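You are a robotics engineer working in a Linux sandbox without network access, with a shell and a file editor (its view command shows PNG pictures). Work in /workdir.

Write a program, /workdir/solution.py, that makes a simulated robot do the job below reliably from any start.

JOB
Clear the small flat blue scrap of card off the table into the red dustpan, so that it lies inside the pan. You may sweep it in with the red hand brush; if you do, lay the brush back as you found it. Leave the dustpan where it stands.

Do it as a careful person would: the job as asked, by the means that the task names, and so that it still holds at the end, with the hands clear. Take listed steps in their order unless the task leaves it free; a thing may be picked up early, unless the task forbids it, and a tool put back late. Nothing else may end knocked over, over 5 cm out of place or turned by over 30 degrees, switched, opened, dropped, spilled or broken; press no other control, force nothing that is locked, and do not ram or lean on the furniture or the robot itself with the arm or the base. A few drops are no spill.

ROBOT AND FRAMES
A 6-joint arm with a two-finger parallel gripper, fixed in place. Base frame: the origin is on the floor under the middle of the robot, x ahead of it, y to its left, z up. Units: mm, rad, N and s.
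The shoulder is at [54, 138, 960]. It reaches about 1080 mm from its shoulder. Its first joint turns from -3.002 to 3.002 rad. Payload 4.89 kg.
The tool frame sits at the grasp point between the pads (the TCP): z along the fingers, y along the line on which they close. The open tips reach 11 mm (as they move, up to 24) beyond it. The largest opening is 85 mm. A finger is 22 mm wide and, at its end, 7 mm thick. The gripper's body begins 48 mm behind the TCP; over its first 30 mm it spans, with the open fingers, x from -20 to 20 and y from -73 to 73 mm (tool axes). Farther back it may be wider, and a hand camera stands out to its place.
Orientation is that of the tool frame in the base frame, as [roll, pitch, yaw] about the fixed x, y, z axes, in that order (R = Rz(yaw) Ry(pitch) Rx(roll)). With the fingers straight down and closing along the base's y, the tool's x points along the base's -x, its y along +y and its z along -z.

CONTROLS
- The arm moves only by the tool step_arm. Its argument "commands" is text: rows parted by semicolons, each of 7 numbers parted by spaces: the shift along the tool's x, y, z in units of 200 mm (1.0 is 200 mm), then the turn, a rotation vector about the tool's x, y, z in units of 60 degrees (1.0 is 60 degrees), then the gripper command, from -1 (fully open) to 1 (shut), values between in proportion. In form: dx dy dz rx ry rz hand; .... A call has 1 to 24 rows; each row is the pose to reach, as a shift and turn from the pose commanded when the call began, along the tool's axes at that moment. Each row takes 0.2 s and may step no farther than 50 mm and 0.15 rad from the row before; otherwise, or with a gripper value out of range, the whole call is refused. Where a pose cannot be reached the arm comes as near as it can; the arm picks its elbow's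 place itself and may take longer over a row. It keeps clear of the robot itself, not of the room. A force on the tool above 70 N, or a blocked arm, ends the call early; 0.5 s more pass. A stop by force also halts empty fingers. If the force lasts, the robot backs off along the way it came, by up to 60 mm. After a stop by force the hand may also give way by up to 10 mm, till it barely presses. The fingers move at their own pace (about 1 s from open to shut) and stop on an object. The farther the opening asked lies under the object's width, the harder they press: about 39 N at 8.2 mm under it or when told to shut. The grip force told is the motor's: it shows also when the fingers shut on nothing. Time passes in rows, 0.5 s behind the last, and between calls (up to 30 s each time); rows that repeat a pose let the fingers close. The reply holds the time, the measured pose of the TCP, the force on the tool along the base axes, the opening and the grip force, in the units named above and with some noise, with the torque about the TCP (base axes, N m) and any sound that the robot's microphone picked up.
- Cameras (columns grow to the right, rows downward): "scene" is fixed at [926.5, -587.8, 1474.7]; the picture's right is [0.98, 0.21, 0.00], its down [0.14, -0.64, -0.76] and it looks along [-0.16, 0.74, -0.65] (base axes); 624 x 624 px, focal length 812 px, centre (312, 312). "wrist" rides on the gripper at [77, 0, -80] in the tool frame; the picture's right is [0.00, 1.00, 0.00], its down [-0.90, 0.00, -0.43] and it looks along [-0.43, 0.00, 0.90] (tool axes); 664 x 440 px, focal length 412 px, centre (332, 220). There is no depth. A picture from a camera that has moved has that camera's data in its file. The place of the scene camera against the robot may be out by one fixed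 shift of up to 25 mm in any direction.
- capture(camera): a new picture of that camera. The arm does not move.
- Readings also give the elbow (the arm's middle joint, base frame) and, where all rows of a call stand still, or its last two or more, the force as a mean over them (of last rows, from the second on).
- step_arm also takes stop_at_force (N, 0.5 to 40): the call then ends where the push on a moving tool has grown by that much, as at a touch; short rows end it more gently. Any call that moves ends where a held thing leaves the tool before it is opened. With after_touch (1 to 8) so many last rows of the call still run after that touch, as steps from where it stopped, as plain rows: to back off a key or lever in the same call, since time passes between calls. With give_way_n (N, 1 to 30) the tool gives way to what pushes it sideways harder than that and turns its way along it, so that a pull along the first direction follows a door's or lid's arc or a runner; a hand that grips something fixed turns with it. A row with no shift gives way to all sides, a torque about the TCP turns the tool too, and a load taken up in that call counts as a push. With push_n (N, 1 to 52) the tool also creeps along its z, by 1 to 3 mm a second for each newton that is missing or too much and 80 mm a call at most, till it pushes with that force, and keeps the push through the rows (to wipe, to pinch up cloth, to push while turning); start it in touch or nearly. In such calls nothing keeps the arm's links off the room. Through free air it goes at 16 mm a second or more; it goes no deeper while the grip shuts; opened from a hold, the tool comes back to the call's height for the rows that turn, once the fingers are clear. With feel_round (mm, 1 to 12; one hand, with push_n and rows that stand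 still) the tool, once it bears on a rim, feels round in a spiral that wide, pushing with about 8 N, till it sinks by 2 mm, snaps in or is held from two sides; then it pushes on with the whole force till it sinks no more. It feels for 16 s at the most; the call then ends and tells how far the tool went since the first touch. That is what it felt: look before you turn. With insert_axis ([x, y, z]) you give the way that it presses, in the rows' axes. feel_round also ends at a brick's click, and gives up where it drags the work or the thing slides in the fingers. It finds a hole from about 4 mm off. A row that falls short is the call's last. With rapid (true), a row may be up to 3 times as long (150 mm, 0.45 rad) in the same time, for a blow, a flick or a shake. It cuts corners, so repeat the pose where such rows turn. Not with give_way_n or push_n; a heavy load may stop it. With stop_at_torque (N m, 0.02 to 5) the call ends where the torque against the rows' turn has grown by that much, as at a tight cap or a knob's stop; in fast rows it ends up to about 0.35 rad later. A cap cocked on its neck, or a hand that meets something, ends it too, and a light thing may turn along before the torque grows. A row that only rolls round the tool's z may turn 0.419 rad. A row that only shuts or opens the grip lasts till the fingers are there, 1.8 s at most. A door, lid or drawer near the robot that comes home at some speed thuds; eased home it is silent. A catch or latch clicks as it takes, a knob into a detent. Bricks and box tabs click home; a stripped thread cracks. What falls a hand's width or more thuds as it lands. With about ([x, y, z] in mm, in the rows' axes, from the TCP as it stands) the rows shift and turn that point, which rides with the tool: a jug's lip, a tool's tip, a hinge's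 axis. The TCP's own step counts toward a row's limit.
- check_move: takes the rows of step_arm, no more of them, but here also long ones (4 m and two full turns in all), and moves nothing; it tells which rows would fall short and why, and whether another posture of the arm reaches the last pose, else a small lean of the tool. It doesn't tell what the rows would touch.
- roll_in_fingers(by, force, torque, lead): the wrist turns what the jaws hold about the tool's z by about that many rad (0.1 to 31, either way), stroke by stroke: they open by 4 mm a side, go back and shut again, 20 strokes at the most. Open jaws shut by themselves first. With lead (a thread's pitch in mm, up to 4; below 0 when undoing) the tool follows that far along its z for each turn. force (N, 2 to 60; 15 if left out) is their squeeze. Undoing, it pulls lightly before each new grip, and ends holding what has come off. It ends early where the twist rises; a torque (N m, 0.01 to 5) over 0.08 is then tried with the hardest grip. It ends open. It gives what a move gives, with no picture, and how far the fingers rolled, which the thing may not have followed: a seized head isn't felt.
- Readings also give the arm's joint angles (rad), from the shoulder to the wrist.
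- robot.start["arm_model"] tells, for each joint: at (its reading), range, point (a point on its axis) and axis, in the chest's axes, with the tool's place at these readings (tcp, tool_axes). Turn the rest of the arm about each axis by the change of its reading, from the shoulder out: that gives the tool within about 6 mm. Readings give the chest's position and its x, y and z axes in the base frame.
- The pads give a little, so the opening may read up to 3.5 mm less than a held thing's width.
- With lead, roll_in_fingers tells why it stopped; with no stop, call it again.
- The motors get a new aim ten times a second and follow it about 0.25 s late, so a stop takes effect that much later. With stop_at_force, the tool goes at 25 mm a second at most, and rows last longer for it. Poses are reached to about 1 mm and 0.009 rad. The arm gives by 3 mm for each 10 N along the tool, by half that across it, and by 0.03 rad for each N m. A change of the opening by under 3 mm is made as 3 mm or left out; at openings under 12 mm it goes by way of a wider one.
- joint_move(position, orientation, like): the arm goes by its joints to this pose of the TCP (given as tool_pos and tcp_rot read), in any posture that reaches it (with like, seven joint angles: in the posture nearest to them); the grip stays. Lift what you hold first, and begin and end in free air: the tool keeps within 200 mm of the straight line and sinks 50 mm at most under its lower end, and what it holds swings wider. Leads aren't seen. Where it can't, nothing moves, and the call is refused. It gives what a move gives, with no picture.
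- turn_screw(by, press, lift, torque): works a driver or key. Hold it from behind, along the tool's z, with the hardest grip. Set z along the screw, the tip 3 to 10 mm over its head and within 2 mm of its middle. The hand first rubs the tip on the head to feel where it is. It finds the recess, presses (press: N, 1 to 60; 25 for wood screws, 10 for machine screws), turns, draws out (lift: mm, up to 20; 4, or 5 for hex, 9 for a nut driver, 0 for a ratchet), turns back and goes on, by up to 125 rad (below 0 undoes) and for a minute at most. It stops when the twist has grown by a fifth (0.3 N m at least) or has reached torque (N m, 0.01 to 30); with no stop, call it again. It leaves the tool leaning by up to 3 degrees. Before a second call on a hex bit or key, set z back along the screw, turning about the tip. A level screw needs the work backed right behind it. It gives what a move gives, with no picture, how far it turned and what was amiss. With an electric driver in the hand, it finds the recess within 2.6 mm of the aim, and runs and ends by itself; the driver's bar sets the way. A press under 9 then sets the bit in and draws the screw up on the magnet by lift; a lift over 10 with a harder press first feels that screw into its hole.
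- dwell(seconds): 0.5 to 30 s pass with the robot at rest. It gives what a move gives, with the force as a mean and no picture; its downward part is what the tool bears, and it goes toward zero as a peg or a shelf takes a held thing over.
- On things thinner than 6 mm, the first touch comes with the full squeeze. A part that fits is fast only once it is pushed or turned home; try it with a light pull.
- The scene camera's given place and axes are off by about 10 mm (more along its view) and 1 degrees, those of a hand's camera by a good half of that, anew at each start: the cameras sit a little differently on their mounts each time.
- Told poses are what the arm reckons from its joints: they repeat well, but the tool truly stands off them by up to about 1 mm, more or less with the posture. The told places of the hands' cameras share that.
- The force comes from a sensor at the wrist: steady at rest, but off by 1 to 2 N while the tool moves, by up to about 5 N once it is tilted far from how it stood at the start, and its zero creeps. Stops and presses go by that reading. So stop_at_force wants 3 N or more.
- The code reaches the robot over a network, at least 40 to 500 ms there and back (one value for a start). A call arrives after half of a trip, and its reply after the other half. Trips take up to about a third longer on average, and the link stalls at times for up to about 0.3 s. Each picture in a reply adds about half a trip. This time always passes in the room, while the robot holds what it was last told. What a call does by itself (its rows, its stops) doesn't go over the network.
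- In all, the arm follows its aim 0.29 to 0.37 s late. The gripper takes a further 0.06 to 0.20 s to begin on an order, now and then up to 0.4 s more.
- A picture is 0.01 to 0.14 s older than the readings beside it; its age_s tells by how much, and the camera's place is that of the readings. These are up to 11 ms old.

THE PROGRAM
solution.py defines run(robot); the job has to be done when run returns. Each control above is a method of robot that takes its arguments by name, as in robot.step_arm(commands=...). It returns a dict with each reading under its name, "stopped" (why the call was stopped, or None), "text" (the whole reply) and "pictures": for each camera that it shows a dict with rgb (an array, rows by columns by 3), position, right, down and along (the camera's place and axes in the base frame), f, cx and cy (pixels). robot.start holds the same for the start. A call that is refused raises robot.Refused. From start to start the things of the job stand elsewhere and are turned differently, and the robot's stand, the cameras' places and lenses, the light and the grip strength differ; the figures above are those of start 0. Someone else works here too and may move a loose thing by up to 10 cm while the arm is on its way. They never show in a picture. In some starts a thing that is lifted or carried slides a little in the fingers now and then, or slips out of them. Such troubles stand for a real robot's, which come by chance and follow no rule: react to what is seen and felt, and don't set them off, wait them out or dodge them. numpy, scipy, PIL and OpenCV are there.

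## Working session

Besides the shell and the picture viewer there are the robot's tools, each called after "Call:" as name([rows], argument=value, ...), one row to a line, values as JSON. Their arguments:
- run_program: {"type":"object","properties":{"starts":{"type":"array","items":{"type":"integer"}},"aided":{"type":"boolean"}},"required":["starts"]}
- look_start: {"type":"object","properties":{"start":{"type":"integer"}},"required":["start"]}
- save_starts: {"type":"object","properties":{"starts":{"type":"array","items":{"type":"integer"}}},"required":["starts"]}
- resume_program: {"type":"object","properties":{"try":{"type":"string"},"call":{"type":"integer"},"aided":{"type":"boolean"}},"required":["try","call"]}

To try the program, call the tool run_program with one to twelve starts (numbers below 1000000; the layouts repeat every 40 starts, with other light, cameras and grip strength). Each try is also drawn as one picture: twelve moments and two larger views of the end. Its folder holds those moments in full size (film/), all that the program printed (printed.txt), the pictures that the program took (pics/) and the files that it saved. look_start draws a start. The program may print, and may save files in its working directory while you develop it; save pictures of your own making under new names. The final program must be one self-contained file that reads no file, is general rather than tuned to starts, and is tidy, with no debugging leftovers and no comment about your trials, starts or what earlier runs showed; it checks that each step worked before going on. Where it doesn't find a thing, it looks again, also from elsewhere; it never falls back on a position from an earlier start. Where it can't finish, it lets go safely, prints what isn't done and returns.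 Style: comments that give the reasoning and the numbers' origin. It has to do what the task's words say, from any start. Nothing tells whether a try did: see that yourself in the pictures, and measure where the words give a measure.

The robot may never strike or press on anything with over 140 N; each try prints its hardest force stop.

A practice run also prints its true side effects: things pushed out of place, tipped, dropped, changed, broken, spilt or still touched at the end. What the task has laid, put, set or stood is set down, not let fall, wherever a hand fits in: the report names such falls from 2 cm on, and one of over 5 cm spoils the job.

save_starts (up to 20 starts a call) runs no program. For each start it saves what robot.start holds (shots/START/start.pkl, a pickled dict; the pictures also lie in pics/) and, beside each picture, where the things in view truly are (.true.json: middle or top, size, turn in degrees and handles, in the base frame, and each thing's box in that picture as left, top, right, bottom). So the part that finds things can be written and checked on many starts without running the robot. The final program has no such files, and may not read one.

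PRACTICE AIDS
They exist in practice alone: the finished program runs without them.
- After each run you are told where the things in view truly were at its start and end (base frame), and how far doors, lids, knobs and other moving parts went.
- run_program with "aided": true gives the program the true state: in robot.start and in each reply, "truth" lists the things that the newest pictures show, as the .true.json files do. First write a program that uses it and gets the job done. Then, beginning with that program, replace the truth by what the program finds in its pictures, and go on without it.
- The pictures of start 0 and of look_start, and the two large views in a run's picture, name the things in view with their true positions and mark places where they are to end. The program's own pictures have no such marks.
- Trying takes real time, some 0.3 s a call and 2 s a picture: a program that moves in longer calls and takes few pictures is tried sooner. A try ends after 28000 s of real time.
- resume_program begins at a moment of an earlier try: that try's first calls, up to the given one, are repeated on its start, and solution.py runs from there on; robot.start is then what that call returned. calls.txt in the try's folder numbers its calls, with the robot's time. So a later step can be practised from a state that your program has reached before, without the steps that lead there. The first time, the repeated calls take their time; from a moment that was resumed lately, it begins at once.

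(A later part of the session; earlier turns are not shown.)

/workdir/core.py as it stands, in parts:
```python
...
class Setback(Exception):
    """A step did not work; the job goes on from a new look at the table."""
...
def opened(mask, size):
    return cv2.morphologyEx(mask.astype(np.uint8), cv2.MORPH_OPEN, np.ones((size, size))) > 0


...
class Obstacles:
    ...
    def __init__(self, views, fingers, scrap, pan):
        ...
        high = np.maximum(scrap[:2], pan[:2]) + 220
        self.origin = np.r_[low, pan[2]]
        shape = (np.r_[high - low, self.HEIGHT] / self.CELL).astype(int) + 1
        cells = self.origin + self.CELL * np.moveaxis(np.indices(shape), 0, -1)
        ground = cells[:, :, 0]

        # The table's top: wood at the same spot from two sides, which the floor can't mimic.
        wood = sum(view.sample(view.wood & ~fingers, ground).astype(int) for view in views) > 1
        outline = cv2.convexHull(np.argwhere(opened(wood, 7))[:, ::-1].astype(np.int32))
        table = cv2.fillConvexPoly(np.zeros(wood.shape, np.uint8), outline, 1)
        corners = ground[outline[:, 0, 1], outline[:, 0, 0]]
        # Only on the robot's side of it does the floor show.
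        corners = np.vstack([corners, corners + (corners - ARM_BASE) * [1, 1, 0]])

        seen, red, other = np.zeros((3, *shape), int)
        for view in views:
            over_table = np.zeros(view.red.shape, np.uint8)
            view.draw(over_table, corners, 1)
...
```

Call:
run_program(starts=[252,253,254,258,260,261,262,263,264,266,267,269])

```text
start 252: the program ran to its end; ended at 73 s after 55 calls; force stops 0; side effects: none; picture: runs/032_start252/film.png
truly, at the start (base frame, mm): mosquito mat middle [843.0, 303.0, 862.0], turned -2.0 degrees; dustpan top [900.0, -20.0, 865.0], turned 90.0 degrees
truly, at the end (base frame, mm): mosquito mat middle [901.0, -10.0, 866.0], turned -19.0 degrees; dustpan top [900.0, -20.0, 865.0], turned 90.0 degrees; dustpan middle [900.0, -58.0, 892.0], turned 90.0 degrees; bread basket middle [1135.0, -70.0, 897.0], turned -90.0 degrees; slice of bread middle [1133.0, -14.0, 873.0]; slice of bread middle [1132.0, -127.0, 873.0]
truly, parts that move: nutcracker lever turns from -100 (shut) to 6 (open) degrees: -100 at the start, -100 to -100 on the way, -100 at the end
Setback: the scrap has been moved.
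Done: the scrap lies inside the dustpan.

start 253: the program ran to its end; ended at 173 s after 119 calls; force stops 0; side effects: none; picture: runs/032_start253/film.png
truly, at the start (base frame, mm): mosquito mat middle [925.0, 319.0, 862.0], turned -83.0 degrees; dustpan top [850.0, -20.0, 865.0], turned 90.0 degrees
truly, at the end (base frame, mm): mosquito mat middle [851.0, -10.0, 866.0], turned -89.0 degrees; dustpan top [851.0, -20.0, 865.0], turned 90.0 degrees; dustpan middle [851.0, -58.0, 892.0], turned 90.0 degrees; slice of bread middle [1083.0, -14.0, 873.0]; bread basket middle [1085.0, -70.0, 897.0], turned -90.0 degrees; egg middle [1070.0, 144.0, 885.0], turned 1.0 degrees; slice of bread middle [1082.0, -127.0, 873.0]; egg middle [1070.0, 190.0, 885.0], turned 1.0 degrees; egg tray middle [1070.0, 190.0, 871.0], turned -90.0 degrees; egg middle [1070.0, 236.0, 885.0], turned -1.0 degrees; nutcracker lever middle [1070.0, -306.0, 1070.0], turned to -100.0 degrees (shut -100.0, open 6.0); blue mug middle [1053.0, 336.0, 906.0], turned -130.0 degrees; egg cup middle [1202.0, 177.0, 882.0], turned -85.0 degrees
truly, parts that move: nutcracker lever turns from -100 (shut) to 6 (open) degrees: -100 at the start, -100 to -100 on the way, -100 at the end
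Drawing the scrap into the open first.
Setback: the scrap slipped out.
Setback: a move did not arrive (stopped in row 12: the held thing left the tool; the commanded pose is now the measured one).
Done: the scrap lies inside the dustpan.

start 254: the program ran to its end; ended at 47 s after 37 calls; force stops 0; side effects: none; picture: runs/032_start254/film.png
truly, at the start (base frame, mm): mosquito mat middle [760.0, 206.0, 862.0], turned -133.0 degrees; dustpan top [831.0, -167.0, 865.0], turned -87.0 degrees; dustpan middle [828.0, -129.0, 892.0], turned -87.0 degrees
truly, at the end (base frame, mm): mosquito mat middle [890.0, -175.0, 866.0], turned -162.0 degrees; dustpan top [831.0, -167.0, 865.0], turned -87.0 degrees; dustpan middle [828.0, -129.0, 892.0], turned -87.0 degrees; bread basket middle [1085.0, -170.0, 897.0], turned -90.0 degrees; slice of bread middle [1083.0, -114.0, 873.0]; slice of bread middle [1082.0, -227.0, 873.0]
truly, parts that move: nutcracker lever turns from -100 (shut) to 6 (open) degrees: -100 at the start, -100 to -100 on the way, -100 at the end
Done: the scrap lies inside the dustpan.

start 258: the program ran to its end; ended at 51 s after 37 calls; force stops 0; side effects: none; picture: runs/032_start258/film.png
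truly, at the start (base frame, mm): mosquito mat middle [797.0, 60.0, 862.0], turned 86.0 degrees; dustpan top [884.0, -186.0, 865.0], turned -88.0 degrees
truly, at the end (base frame, mm): mosquito mat middle [825.0, -199.0, 866.0], turned 86.0 degrees; dustpan top [884.0, -186.0, 865.0], turned -88.0 degrees; dustpan middle [883.0, -148.0, 892.0], turned -88.0 degrees; bread basket middle [1135.0, -170.0, 897.0], turned -90.0 degrees; slice of bread middle [1133.0, -114.0, 873.0]; slice of bread middle [1132.0, -227.0, 873.0]; egg middle [1120.0, 44.0, 885.0], turned 1.0 degrees; egg middle [1120.0, 90.0, 885.0], turned 1.0 degrees; egg tray middle [1120.0, 90.0, 871.0], turned -90.0 degrees; egg middle [1120.0, 136.0, 885.0], turned -1.0 degrees
Done: the scrap lies inside the dustpan.

start 260: the program ran to its end; ended at 80 s after 51 calls; force stops 0; side effects: none; picture: runs/032_start260/film.png
truly, at the start (base frame, mm): mosquito mat middle [798.0, 134.0, 862.0], turned 112.0 degrees; dustpan top [900.0, -70.0, 865.0], turned 90.0 degrees
truly, at the end (base frame, mm): mosquito mat middle [899.0, -60.0, 866.0], turned 103.0 degrees; dustpan top [900.0, -70.0, 865.0], turned 90.0 degrees; dustpan middle [900.0, -108.0, 892.0], turned 90.0 degrees; bread basket middle [1135.0, -120.0, 897.0], turned -90.0 degrees; slice of bread middle [1133.0, -64.0, 873.0]; slice of bread middle [1132.0, -177.0, 873.0]; nutcracker lever middle [1120.0, -356.0, 1070.0], turned to -100.0 degrees (shut -100.0, open 6.0); egg tray middle [1120.0, 140.0, 871.0], turned -90.0 degrees
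truly, parts that move: nutcracker lever turns from -100 (shut) to 6 (open) degrees: -100 at the start, -100 to -100 on the way, -100 at the end
Setback: the scrap has been moved.
Done: the scrap lies inside the dustpan.

start 261: the program ran to its end; ended at 93 s after 62 calls; force stops 0; side effects: none; picture: runs/032_start261/film.png
truly, at the start (base frame, mm): mosquito mat middle [899.0, 272.0, 862.0], turned -162.0 degrees; dustpan top [850.0, -70.0, 865.0], turned 90.0 degrees
truly, at the end (base frame, mm): mosquito mat middle [854.0, -62.0, 866.0], turned -162.0 degrees; dustpan top [850.0, -70.0, 865.0], turned 90.0 degrees; dustpan middle [850.0, -108.0, 892.0], turned 90.0 degrees; slice of bread middle [1083.0, -64.0, 873.0]; bread basket middle [1085.0, -120.0, 897.0], turned -90.0 degrees; egg middle [1070.0, 94.0, 885.0], turned 1.0 degrees; slice of bread middle [1082.0, -177.0, 873.0]; egg middle [1070.0, 140.0, 885.0], turned 1.0 degrees; egg tray middle [1070.0, 140.0, 871.0], turned -90.0 degrees; egg middle [1070.0, 186.0, 885.0], turned -1.0 degrees; blue mug middle [1053.0, 286.0, 906.0], turned -130.0 degrees
truly, parts that move: nutcracker lever turns from -100 (shut) to 6 (open) degrees: -100 at the start, -100 to -100 on the way, -100 at the end; coffee mill crank turns from 0 (shut) to 360 (open) degrees: -0.6 at the start, -0.6 to -0.6 on the way, -0.6 at the end
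Drawing the scrap into the open first.
Done: the scrap lies inside the dustpan.

start 262: the program ran to its end; ended at 89 s after 58 calls; force stops 0; side effects: none; picture: runs/032_start262/film.png
truly, at the start (base frame, mm): mosquito mat middle [934.0, 168.0, 862.0], turned 69.0 degrees; dustpan top [900.0, -20.0, 865.0], turned 90.0 degrees
truly, at the end (base frame, mm): mosquito mat middle [897.0, -11.0, 866.0], turned 69.0 degrees; dustpan top [900.0, -20.0, 865.0], turned 90.0 degrees; dustpan middle [900.0, -58.0, 892.0], turned 90.0 degrees; slice of bread middle [1133.0, -14.0, 873.0]; bread basket middle [1135.0, -70.0, 897.0], turned -90.0 degrees; egg middle [1120.0, 144.0, 885.0], turned 1.0 degrees; egg middle [1120.0, 190.0, 885.0], turned 1.0 degrees; slice of bread middle [1132.0, -127.0, 873.0]; egg tray middle [1120.0, 190.0, 871.0], turned -90.0 degrees; nutcracker lever middle [1120.0, -306.0, 1070.0], turned to -100.0 degrees (shut -100.0, open 6.0)
truly, parts that move: nutcracker lever turns from -100 (shut) to 6 (open) degrees: -100 at the start, -100 to -100 on the way, -100 at the end
Drawing the scrap into the open first.
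Done: the scrap lies inside the dustpan.

start 263: the program ran to its end; ended at 198 s after 142 calls; force stops 0; side effects: none; picture: runs/032_start263/film.png
truly, at the start (base frame, mm): mosquito mat middle [974.0, 220.0, 862.0], turned 6.0 degrees; dustpan top [900.0, -70.0, 865.0], turned 90.0 degrees
truly, at the end (base frame, mm): mosquito mat middle [897.0, -65.0, 866.0], turned -4.0 degrees; dustpan top [900.0, -70.0, 865.0], turned 90.0 degrees; dustpan middle [900.0, -108.0, 892.0], turned 90.0 degrees; bread basket middle [1135.0, -120.0, 897.0], turned -90.0 degrees; slice of bread middle [1133.0, -64.0, 873.0]; slice of bread middle [1132.0, -177.0, 873.0]; egg middle [1120.0, 94.0, 885.0], turned 1.0 degrees; egg middle [1120.0, 140.0, 885.0], turned 1.0 degrees; egg tray middle [1120.0, 140.0, 871.0], turned -90.0 degrees; egg middle [1120.0, 186.0, 885.0], turned -1.0 degrees
truly, parts that move: toaster cancel button slides from 0 (shut) to 2 (open) mm: -0 at the start, -0 to -0 on the way, -0 at the end
Drawing the scrap into the open first.
Drawing the scrap into the open first.
Setback: a move did not arrive (stopped in row 9: the held thing left the tool; the commanded pose is now the measured one).
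Setback: a move did not arrive (stopped in row 9: the held thing left the tool; the commanded pose is now the measured one).
Done: the scrap lies inside the dustpan.

start 264: the program ran to its end; ended at 45 s after 36 calls; force stops 0; side effects: none; picture: runs/032_start264/film.png
truly, at the start (base frame, mm): mosquito mat middle [862.0, 219.0, 862.0], turned -11.0 degrees; dustpan top [850.0, -70.0, 865.0], turned 90.0 degrees
truly, at the end (base frame, mm): mosquito mat middle [849.0, -62.0, 866.0], turned -11.0 degrees; dustpan top [850.0, -70.0, 865.0], turned 90.0 degrees; dustpan middle [850.0, -108.0, 892.0], turned 90.0 degrees; bread basket middle [1085.0, -120.0, 897.0], turned -90.0 degrees; slice of bread middle [1083.0, -64.0, 873.0]; slice of bread middle [1082.0, -177.0, 873.0]; egg middle [1070.0, 94.0, 885.0], turned 1.0 degrees; egg middle [1070.0, 140.0, 885.0], turned 1.0 degrees; egg tray middle [1070.0, 140.0, 871.0], turned -90.0 degrees
truly, parts that move: nutcracker lever turns from -100 (shut) to 6 (open) degrees: -100 at the start, -100 to -100 on the way, -100 at the end
Done: the scrap lies inside the dustpan.

start 266: the program ran to its end; ended at 103 s after 61 calls; force stops 0; side effects: none; picture: runs/032_start266/film.png
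truly, at the start (base frame, mm): mosquito mat middle [936.0, 289.0, 862.0], turned -171.0 degrees; dustpan top [924.0, -51.0, 865.0], turned -91.0 degrees
truly, at the end (base frame, mm): mosquito mat middle [861.0, -57.0, 866.0], turned -171.0 degrees; dustpan top [924.0, -51.0, 865.0], turned -91.0 degrees; dustpan middle [925.0, -13.0, 892.0], turned -91.0 degrees; bread basket middle [1185.0, -70.0, 897.0], turned -90.0 degrees; slice of bread middle [1183.0, -14.0, 873.0]; egg middle [1170.0, 144.0, 885.0], turned 1.0 degrees; slice of bread middle [1182.0, -127.0, 873.0]; egg tray middle [1170.0, 190.0, 871.0], turned -90.0 degrees
Drawing the scrap into the open first.
Done: the scrap lies inside the dustpan.

start 267: the program ran to its end; ended at 98 s after 61 calls; force stops 0; side effects: none; picture: runs/032_start267/film.png
truly, at the start (base frame, mm): mosquito mat middle [979.0, 274.0, 862.0], turned 43.0 degrees; dustpan top [900.0, -70.0, 865.0], turned 90.0 degrees
truly, at the end (base frame, mm): mosquito mat middle [902.0, -63.0, 866.0], turned 43.0 degrees; dustpan top [900.0, -70.0, 865.0], turned 90.0 degrees; dustpan middle [900.0, -108.0, 892.0], turned 90.0 degrees; slice of bread middle [1133.0, -64.0, 873.0]; bread basket middle [1135.0, -120.0, 897.0], turned -90.0 degrees; egg middle [1120.0, 94.0, 885.0], turned 1.0 degrees; slice of bread middle [1132.0, -177.0, 873.0]; egg middle [1120.0, 140.0, 885.0], turned 1.0 degrees; egg tray middle [1120.0, 140.0, 871.0], turned -90.0 degrees; egg middle [1120.0, 186.0, 885.0], turned -1.0 degrees; blue mug middle [1103.0, 286.0, 906.0], turned -130.0 degrees
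Drawing the scrap into the open first.
Done: the scrap lies inside the dustpan.

start 269: the program ran to its end; ended at 97 s after 60 calls; force stops 0; side effects: none; picture: runs/032_start269/film.png
truly, at the start (base frame, mm): mosquito mat middle [923.0, 268.0, 862.0], turned 172.0 degrees; dustpan top [900.0, -20.0, 865.0], turned 90.0 degrees
truly, at the end (base frame, mm): mosquito mat middle [900.0, -8.0, 866.0], turned 172.0 degrees; dustpan top [900.0, -20.0, 865.0], turned 90.0 degrees; dustpan middle [900.0, -58.0, 892.0], turned 90.0 degrees; bread basket middle [1135.0, -70.0, 897.0], turned -90.0 degrees; slice of bread middle [1133.0, -14.0, 873.0]; slice of bread middle [1132.0, -127.0, 873.0]; egg middle [1120.0, 144.0, 885.0], turned 1.0 degrees; egg tray middle [1120.0, 190.0, 871.0], turned -90.0 degrees
truly, parts that move: nutcracker lever turns from -100 (shut) to 6 (open) degrees: -100 at the start, -100 to -100 on the way, -100 at the end
Drawing the scrap into the open first.
Done: the scrap lies inside the dustpan.
```

```bash
cd /workdir && cp core.py core_v4.py && python - <<'E'
s=open('core.py').read()
old="""        outline = cv2.convexHull(np.argwhere(opened(wood, 7))[:, ::-1].astype(np.int32))
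"""
new="""        wood = opened(wood, 7)
        if not wood.any():
            raise Setback("the table's top could not be made out")
        outline = cv2.convexHull(np.argwhere(wood)[:, ::-1].astype(np.int32))
"""
assert s.count(old)==1
open('core.py','w').write(s.replace(old,new))
E
cp core.py solution.py && python -m py_compile solution.py && awk 'length>100' solution.py | wc -l; grep -n -i -E "truth|open\(|pickle|start [0-9]|trial|debug|layout|earlier" solution.py; diff core_v4.py solution.py; wc -l solution.py
```

```text
0
433c433,436
<         outline = cv2.convexHull(np.argwhere(opened(wood, 7))[:, ::-1].astype(np.int32))
---
>         wood = opened(wood, 7)
>         if not wood.any():
>             raise Setback("the table's top could not be made out")
>         outline = cv2.convexHull(np.argwhere(wood)[:, ::-1].astype(np.int32))
958 solution.py
```

Call:
run_program(starts=[30,31,32,33,34,35,36,37,38,39], aided=false)

```text
start 30: the program ran to its end; ended at 50 s after 36 calls; force stops 0; side effects: none; picture: runs/033_start30/film.png
truly, at the start (base frame, mm): mosquito mat middle [804.0, 334.0, 862.0], turned 169.0 degrees; dustpan top [850.0, -20.0, 865.0], turned 90.0 degrees
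truly, at the end (base frame, mm): mosquito mat middle [850.0, -12.0, 866.0], turned 169.0 degrees; dustpan top [850.0, -20.0, 865.0], turned 90.0 degrees; dustpan middle [850.0, -58.0, 892.0], turned 90.0 degrees; slice of bread middle [1083.0, -14.0, 873.0]; bread basket middle [1085.0, -70.0, 897.0], turned -90.0 degrees; egg middle [1070.0, 144.0, 885.0], turned 1.0 degrees; egg middle [1070.0, 190.0, 885.0], turned 1.0 degrees; slice of bread middle [1082.0, -127.0, 873.0]; egg tray middle [1070.0, 190.0, 871.0], turned -90.0 degrees
truly, parts that move: nutcracker lever turns from -100 (shut) to 6 (open) degrees: -100 at the start, -100 to -100 on the way, -100 at the end
Done: the scrap lies inside the dustpan.

start 31: the program ran to its end; ended at 80 s after 60 calls; force stops 0; side effects: none; picture: runs/033_start31/film.png
truly, at the start (base frame, mm): mosquito mat middle [898.0, 297.0, 862.0], turned 131.0 degrees; dustpan top [900.0, -20.0, 865.0], turned 90.0 degrees; dustpan middle [900.0, -58.0, 892.0], turned 90.0 degrees
truly, at the end (base frame, mm): mosquito mat middle [897.0, -15.0, 866.0], turned 130.0 degrees; dustpan top [900.0, -20.0, 865.0], turned 90.0 degrees; dustpan middle [900.0, -58.0, 892.0], turned 90.0 degrees; bread basket middle [1135.0, -70.0, 897.0], turned -90.0 degrees; slice of bread middle [1133.0, -14.0, 873.0]; slice of bread middle [1132.0, -127.0, 873.0]; nutcracker lever middle [1120.0, -306.0, 1070.0], turned to -100.0 degrees (shut -100.0, open 6.0); egg middle [1120.0, 144.0, 885.0], turned 1.0 degrees; egg middle [1120.0, 190.0, 885.0], turned 1.0 degrees; egg tray middle [1120.0, 190.0, 871.0], turned -90.0 degrees; toaster browning dial middle [1262.0, -20.0, 898.0], turned to 100.0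 degrees (shut 0.0, open 250.0); egg middle [1120.0, 236.0, 885.0], turned -1.0 degrees
truly, parts that move: nutcracker lever turns from -100 (shut) to 6 (open) degrees: -100 at the start, -100 to -100 on the way, -100 at the end; toaster browning dial turns from 0 (shut) to 250 (open) degrees: 100 at the start, 100 to 100 on the way, 100 at the end
Drawing the scrap into the open first.
Done: the scrap lies inside the dustpan.

start 32: the program ran to its end; ended at 90 s after 60 calls; force stops 0; side effects: none; picture: runs/033_start32/film.png
truly, at the start (base frame, mm): mosquito mat middle [947.0, 205.0, 862.0], turned 88.0 degrees; dustpan top [850.0, -70.0, 865.0], turned 90.0 degrees
truly, at the end (base frame, mm): mosquito mat middle [844.0, -57.0, 866.0], turned 89.0 degrees; dustpan top [850.0, -70.0, 865.0], turned 90.0 degrees; dustpan middle [850.0, -108.0, 892.0], turned 90.0 degrees; slice of bread middle [1083.0, -64.0, 873.0]; bread basket middle [1085.0, -120.0, 897.0], turned -90.0 degrees; egg middle [1070.0, 94.0, 885.0], turned 1.0 degrees; slice of bread middle [1082.0, -177.0, 873.0]; egg tray middle [1070.0, 140.0, 871.0], turned -90.0 degrees; blue mug middle [1053.0, 286.0, 906.0], turned -130.0 degrees
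truly, parts that move: nutcracker lever turns from -100 (shut) to 6 (open) degrees: -100 at the start, -100 to -100 on the way, -100 at the end
Drawing the scrap into the open first.
Done: the scrap lies inside the dustpan.

start 33: the program ran to its end; ended at 53 s after 36 calls; force stops 0; side effects: none; picture: runs/033_start33/film.png
truly, at the start (base frame, mm): mosquito mat middle [799.0, 290.0, 862.0], turned -16.0 degrees; dustpan top [900.0, -70.0, 865.0], turned 90.0 degrees; dustpan middle [900.0, -108.0, 892.0], turned 90.0 degrees
truly, at the end (base frame, mm): mosquito mat middle [902.0, -63.0, 866.0], turned -17.0 degrees; dustpan top [900.0, -70.0, 865.0], turned 90.0 degrees; dustpan middle [900.0, -108.0, 892.0], turned 90.0 degrees; bread basket middle [1135.0, -120.0, 897.0], turned -90.0 degrees; slice of bread middle [1133.0, -64.0, 873.0]; slice of bread middle [1132.0, -177.0, 873.0]; egg middle [1120.0, 94.0, 885.0], turned 1.0 degrees; egg middle [1120.0, 140.0, 885.0], turned 1.0 degrees; egg tray middle [1120.0, 140.0, 871.0], turned -90.0 degrees; egg middle [1120.0, 186.0, 885.0], turned -1.0 degrees
Done: the scrap lies inside the dustpan.

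start 34: the program ran to its end; ended at 98 s after 63 calls; force stops 0; side effects: none; picture: runs/033_start34/film.png
truly, at the start (base frame, mm): mosquito mat middle [840.0, 268.0, 862.0], turned 96.0 degrees; dustpan top [843.0, -122.0, 865.0], turned -84.0 degrees
truly, at the end (base frame, mm): mosquito mat middle [784.0, -138.0, 866.0], turned -178.0 degrees; dustpan top [843.0, -122.0, 865.0], turned -84.0 degrees; dustpan middle [839.0, -85.0, 892.0], turned -84.0 degrees; bread basket middle [1085.0, -120.0, 897.0], turned -90.0 degrees; slice of bread middle [1083.0, -64.0, 873.0]; slice of bread middle [1082.0, -177.0, 873.0]; nutcracker lever middle [1070.0, -356.0, 1070.0], turned to -100.0 degrees (shut -100.0, open 6.0); egg middle [1070.0, 94.0, 885.0], turned 1.0 degrees; egg middle [1070.0, 140.0, 885.0], turned 1.0 degrees; egg tray middle [1070.0, 140.0, 871.0], turned -90.0 degrees; egg middle [1070.0, 186.0, 885.0], turned -1.0 degrees
truly, parts that move: nutcracker lever turns from -100 (shut) to 6 (open) degrees: -100 at the start, -100 to -100 on the way, -100 at the end
Drawing the scrap into the open first.
Done: the scrap lies inside the dustpan.

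start 35: the program ran to its end; ended at 81 s after 59 calls; force stops 0; side effects: none; picture: runs/033_start35/film.png
truly, at the start (base frame, mm): mosquito mat middle [985.0, 160.0, 862.0], turned -50.0 degrees; dustpan top [900.0, -70.0, 865.0], turned 90.0 degrees
truly, at the end (base frame, mm): mosquito mat middle [900.0, -63.0, 866.0], turned -50.0 degrees; dustpan top [900.0, -70.0, 865.0], turned 90.0 degrees; dustpan middle [900.0, -108.0, 892.0], turned 90.0 degrees; bread basket middle [1135.0, -120.0, 897.0], turned -90.0 degrees; slice of bread middle [1133.0, -64.0, 873.0]; slice of bread middle [1132.0, -177.0, 873.0]; nutcracker lever middle [1120.0, -356.0, 1070.0], turned to -100.0 degrees (shut -100.0, open 6.0); egg tray middle [1120.0, 140.0, 871.0], turned -90.0 degrees
truly, parts that move: nutcracker lever turns from -100 (shut) to 6 (open) degrees: -100 at the start, -100 to -100 on the way, -100 at the end
Drawing the scrap into the open first.
Done: the scrap lies inside the dustpan.

start 36: the program ran to its end; ended at 88 s after 60 calls; force stops 0; side effects: none; picture: runs/033_start36/film.png
truly, at the start (base frame, mm): mosquito mat middle [928.0, 250.0, 862.0], turned -35.0 degrees; dustpan top [950.0, -70.0, 865.0], turned 90.0 degrees
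truly, at the end (base frame, mm): mosquito mat middle [916.0, -61.0, 866.0], turned -34.0 degrees; dustpan top [950.0, -70.0, 865.0], turned 90.0 degrees; dustpan middle [950.0, -108.0, 892.0], turned 90.0 degrees; bread basket middle [1185.0, -120.0, 897.0], turned -90.0 degrees; slice of bread middle [1183.0, -64.0, 873.0]; slice of bread middle [1182.0, -177.0, 873.0]; egg middle [1170.0, 94.0, 885.0], turned 1.0 degrees; egg middle [1170.0, 140.0, 885.0], turned 1.0 degrees; egg tray middle [1170.0, 140.0, 871.0], turned -90.0 degrees; egg middle [1170.0, 186.0, 885.0], turned -1.0 degrees
truly, parts that move: nutcracker lever turns from -100 (shut) to 6 (open) degrees: -100 at the start, -100 to -100 on the way, -100 at the end
Drawing the scrap into the open first.
Done: the scrap lies inside the dustpan.

start 37: the program ran to its end; ended at 57 s after 36 calls; force stops 0; side effects: none; picture: runs/033_start37/film.png
truly, at the start (base frame, mm): mosquito mat middle [830.0, 202.0, 862.0], turned 130.0 degrees; dustpan top [850.0, -120.0, 865.0], turned 90.0 degrees
truly, at the end (base frame, mm): mosquito mat middle [846.0, -112.0, 866.0], turned 130.0 degrees; dustpan top [850.0, -120.0, 865.0], turned 90.0 degrees; dustpan middle [850.0, -158.0, 892.0], turned 90.0 degrees; slice of bread middle [1083.0, -114.0, 873.0]; bread basket middle [1085.0, -170.0, 897.0], turned -90.0 degrees; egg middle [1070.0, 44.0, 885.0], turned 1.0 degrees; slice of bread middle [1082.0, -227.0, 873.0]; egg middle [1070.0, 90.0, 885.0], turned 1.0 degrees; egg tray middle [1070.0, 90.0, 871.0], turned -90.0 degrees; egg middle [1070.0, 136.0, 885.0], turned -1.0 degrees; blue mug middle [1053.0, 236.0, 906.0], turned -130.0 degrees
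truly, parts that move: nutcracker lever turns from -100 (shut) to 6 (open) degrees: -100 at the start, -100 to -100 on the way, -100 at the end
Done: the scrap lies inside the dustpan.

start 38: the program ran to its end; ended at 151 s after 84 calls; force stops 0; side effects: none; picture: runs/033_start38/film.png
truly, at the start (base frame, mm): mosquito mat middle [1008.0, 122.0, 862.0], turned 158.0 degrees; dustpan top [900.0, -70.0, 865.0], turned 90.0 degrees
truly, at the end (base frame, mm): mosquito mat middle [899.0, -63.0, 866.0], turned 155.0 degrees; dustpan top [900.0, -70.0, 865.0], turned 90.0 degrees; dustpan middle [900.0, -108.0, 892.0], turned 90.0 degrees; bread basket middle [1135.0, -120.0, 897.0], turned -90.0 degrees; slice of bread middle [1133.0, -64.0, 873.0]; slice of bread middle [1132.0, -177.0, 873.0]; nutcracker lever middle [1120.0, -356.0, 1070.0], turned to -100.0 degrees (shut -100.0, open 6.0); egg middle [1120.0, 94.0, 885.0], turned 1.0 degrees; egg middle [1120.0, 140.0, 885.0], turned 1.0 degrees; egg tray middle [1120.0, 140.0, 871.0], turned -90.0 degrees; toaster browning dial middle [1262.0, -70.0, 898.0], turned to 100.0 degrees (shut 0.0, open 250.0); egg middle [1120.0, 186.0, 885.0], turned -1.0 degrees
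truly, parts that move: nutcracker lever turns from -100 (shut) to 6 (open) degrees: -100 at the start, -100 to -100 on the way, -100 at the end; toaster browning dial turns from 0 (shut) to 250 (open) degrees: 100 at the start, 100 to 100 on the way, 100 at the end; toaster lever slides from 0 (shut) to 76 (open) mm: -0 at the start, -0 to -0 on the way, -0 at the end; toaster cancel button slides from 0 (shut) to 2 (open) mm: -0 at the start, -0 to -0 on the way, -0 at the end
Drawing the scrap into the open first.
Drawing the scrap into the open first.
Done: the scrap lies inside the dustpan.

start 39: the program ran to its end; ended at 118 s after 83 calls; force stops 0; side effects: none; picture: runs/033_start39/film.png
truly, at the start (base frame, mm): mosquito mat middle [894.0, 154.0, 862.0], turned 74.0 degrees; dustpan top [928.0, -125.0, 865.0], turned -91.0 degrees
truly, at the end (base frame, mm): mosquito mat middle [867.0, -130.0, 866.0], turned 143.0 degrees; dustpan top [928.0, -125.0, 865.0], turned -91.0 degrees; dustpan middle [928.0, -87.0, 892.0], turned -91.0 degrees; bread basket middle [1185.0, -120.0, 897.0], turned -90.0 degrees; slice of bread middle [1183.0, -64.0, 873.0]; egg middle [1170.0, 94.0, 885.0], turned 1.0 degrees; egg middle [1170.0, 140.0, 885.0], turned 1.0 degrees; egg tray middle [1170.0, 140.0, 871.0], turned -90.0 degrees; egg middle [1170.0, 186.0, 885.0], turned -1.0 degrees
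truly, parts that move: nutcracker lever turns from -100 (shut) to 6 (open) degrees: -100 at the start, -100 to -100 on the way, -100 at the end
Setback: the scrap is not in front of the fingers.
Drawing the scrap into the open first.
Done: the scrap lies inside the dustpan.
```

```bash
cd /workdir && python - <<'E'
from PIL import Image, ImageDraw
M=Image.new('RGB',(1536,1200))
for i,s in enumerate(range(30,40)):
    im=Image.open(f'runs/033_start{s}/film.png').convert('RGB')
    w,h=im.size
    c=im.crop((0,600,w,h)).resize((768,240))
    ImageDraw.Draw(c).text((4,4),str(s),fill='white')
    M.paste(c,((i%2)*768,(i//2)*240))
M.save('/tmp/ends.png')
E
cmp core.py solution.py && echo final_is_clean; ls runs/033_start39/pics/*.png | head -30
```

```text
final_is_clean
runs/033_start39/pics/000_scene.png
runs/033_start39/pics/000_wrist.png
runs/033_start39/pics/001_scene.png
runs/033_start39/pics/003_wrist.png
runs/033_start39/pics/005_wrist.png
runs/033_start39/pics/008_wrist.png
runs/033_start39/pics/010_wrist.png
runs/033_start39/pics/013_wrist.png
runs/033_start39/pics/018_wrist.png
runs/033_start39/pics/019_scene.png
runs/033_start39/pics/021_wrist.png
runs/033_start39/pics/026_scene.png
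runs/033_start39/pics/028_wrist.png
runs/033_start39/pics/030_wrist.png
runs/033_start39/pics/033_wrist.png
runs/033_start39/pics/036_wrist.png
runs/033_start39/pics/038_wrist.png
runs/033_start39/pics/043_wrist.png
runs/033_start39/pics/044_scene.png
runs/033_start39/pics/046_wrist.png
runs/033_start39/pics/057_scene.png
runs/033_start39/pics/059_wrist.png
runs/033_start39/pics/061_wrist.png
runs/033_start39/pics/064_wrist.png
runs/033_start39/pics/066_wrist.png
runs/033_start39/pics/069_wrist.png
runs/033_start39/pics/074_wrist.png
runs/033_start39/pics/075_scene.png
runs/033_start39/pics/077_wrist.png
runs/033_start39/pics/081_wrist.png
```

View /tmp/ends.png

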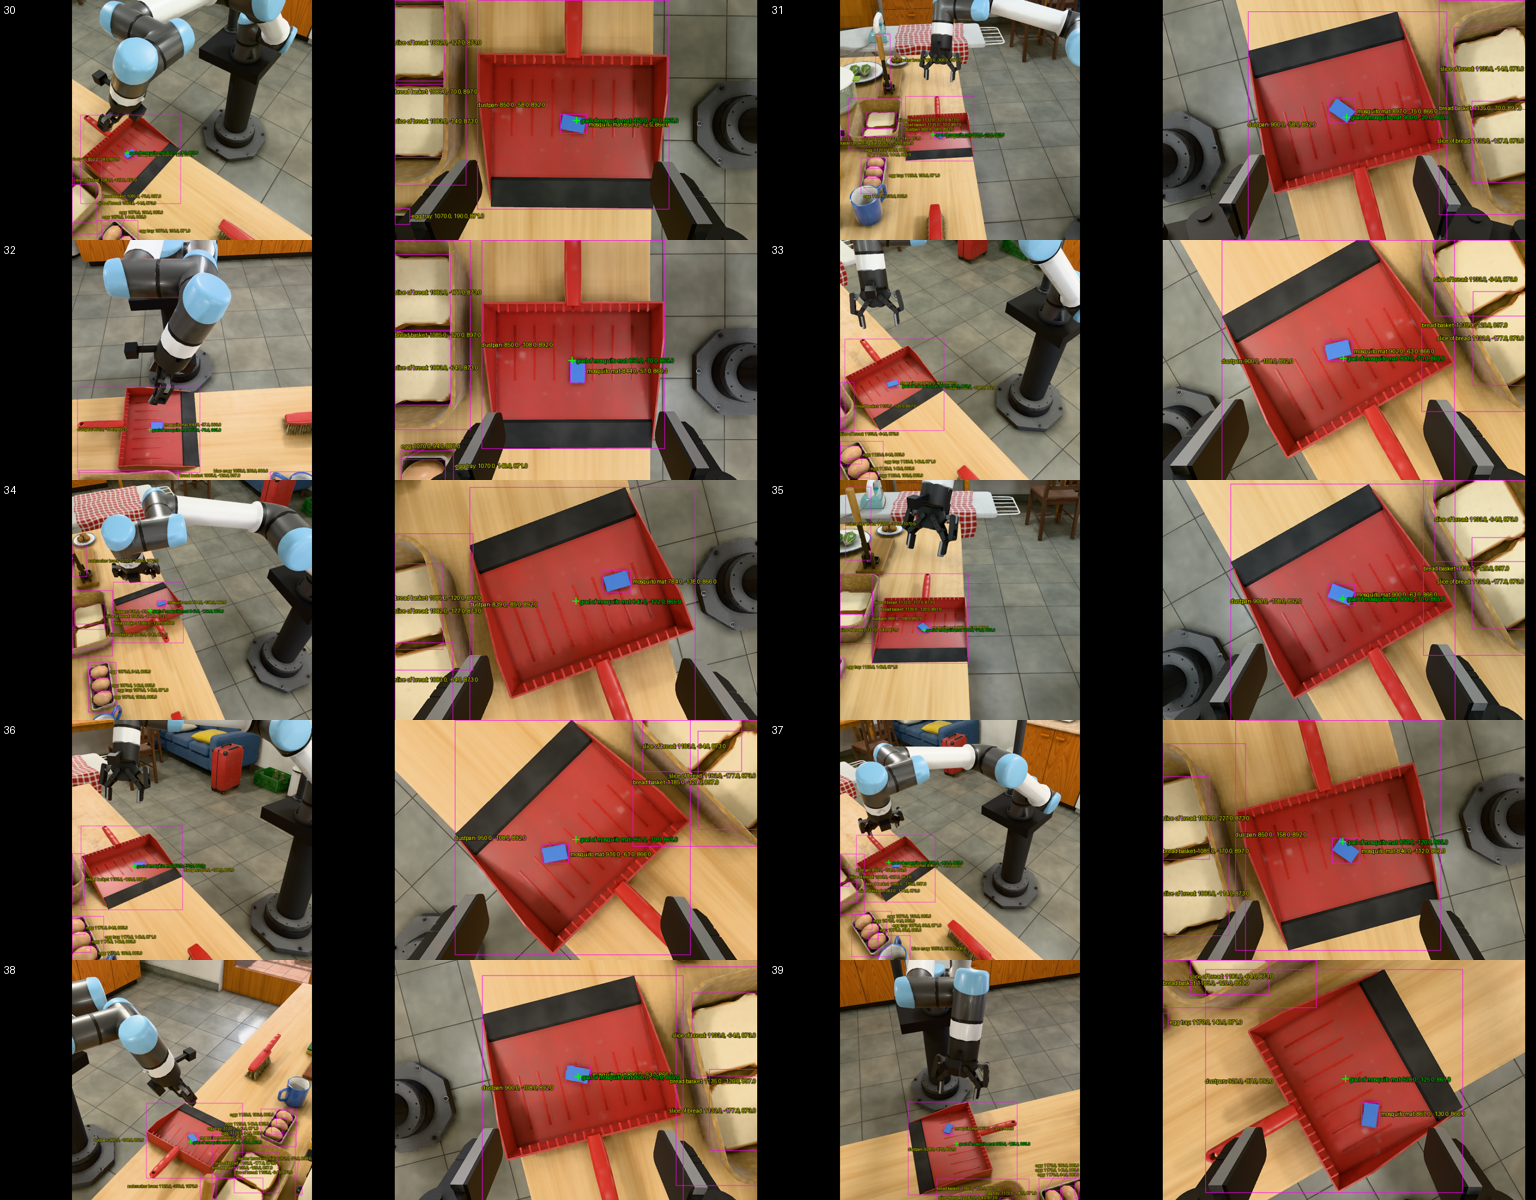

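View /workdir/runs/033_start39/film.png

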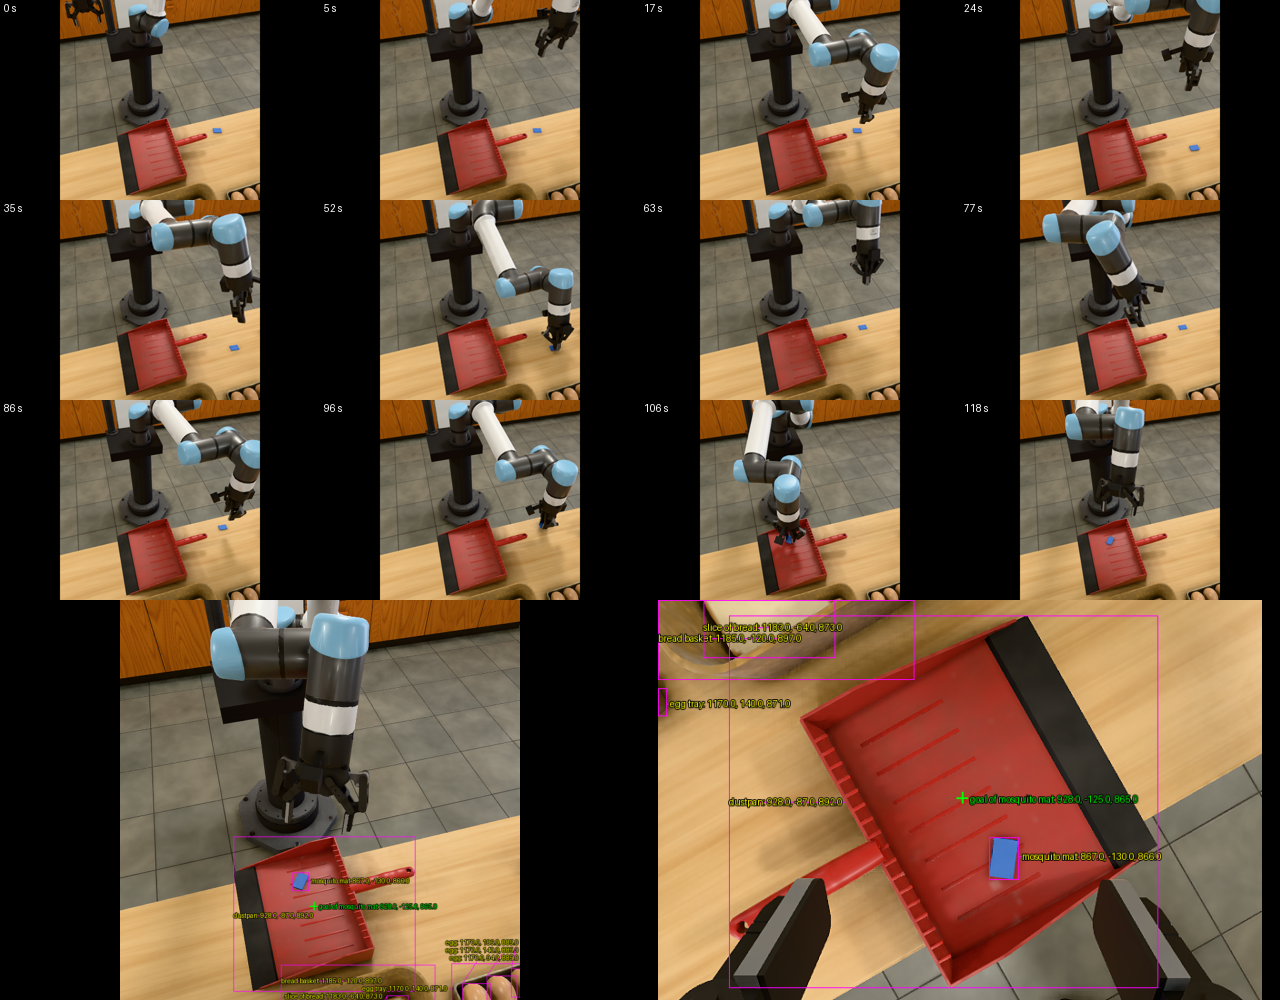

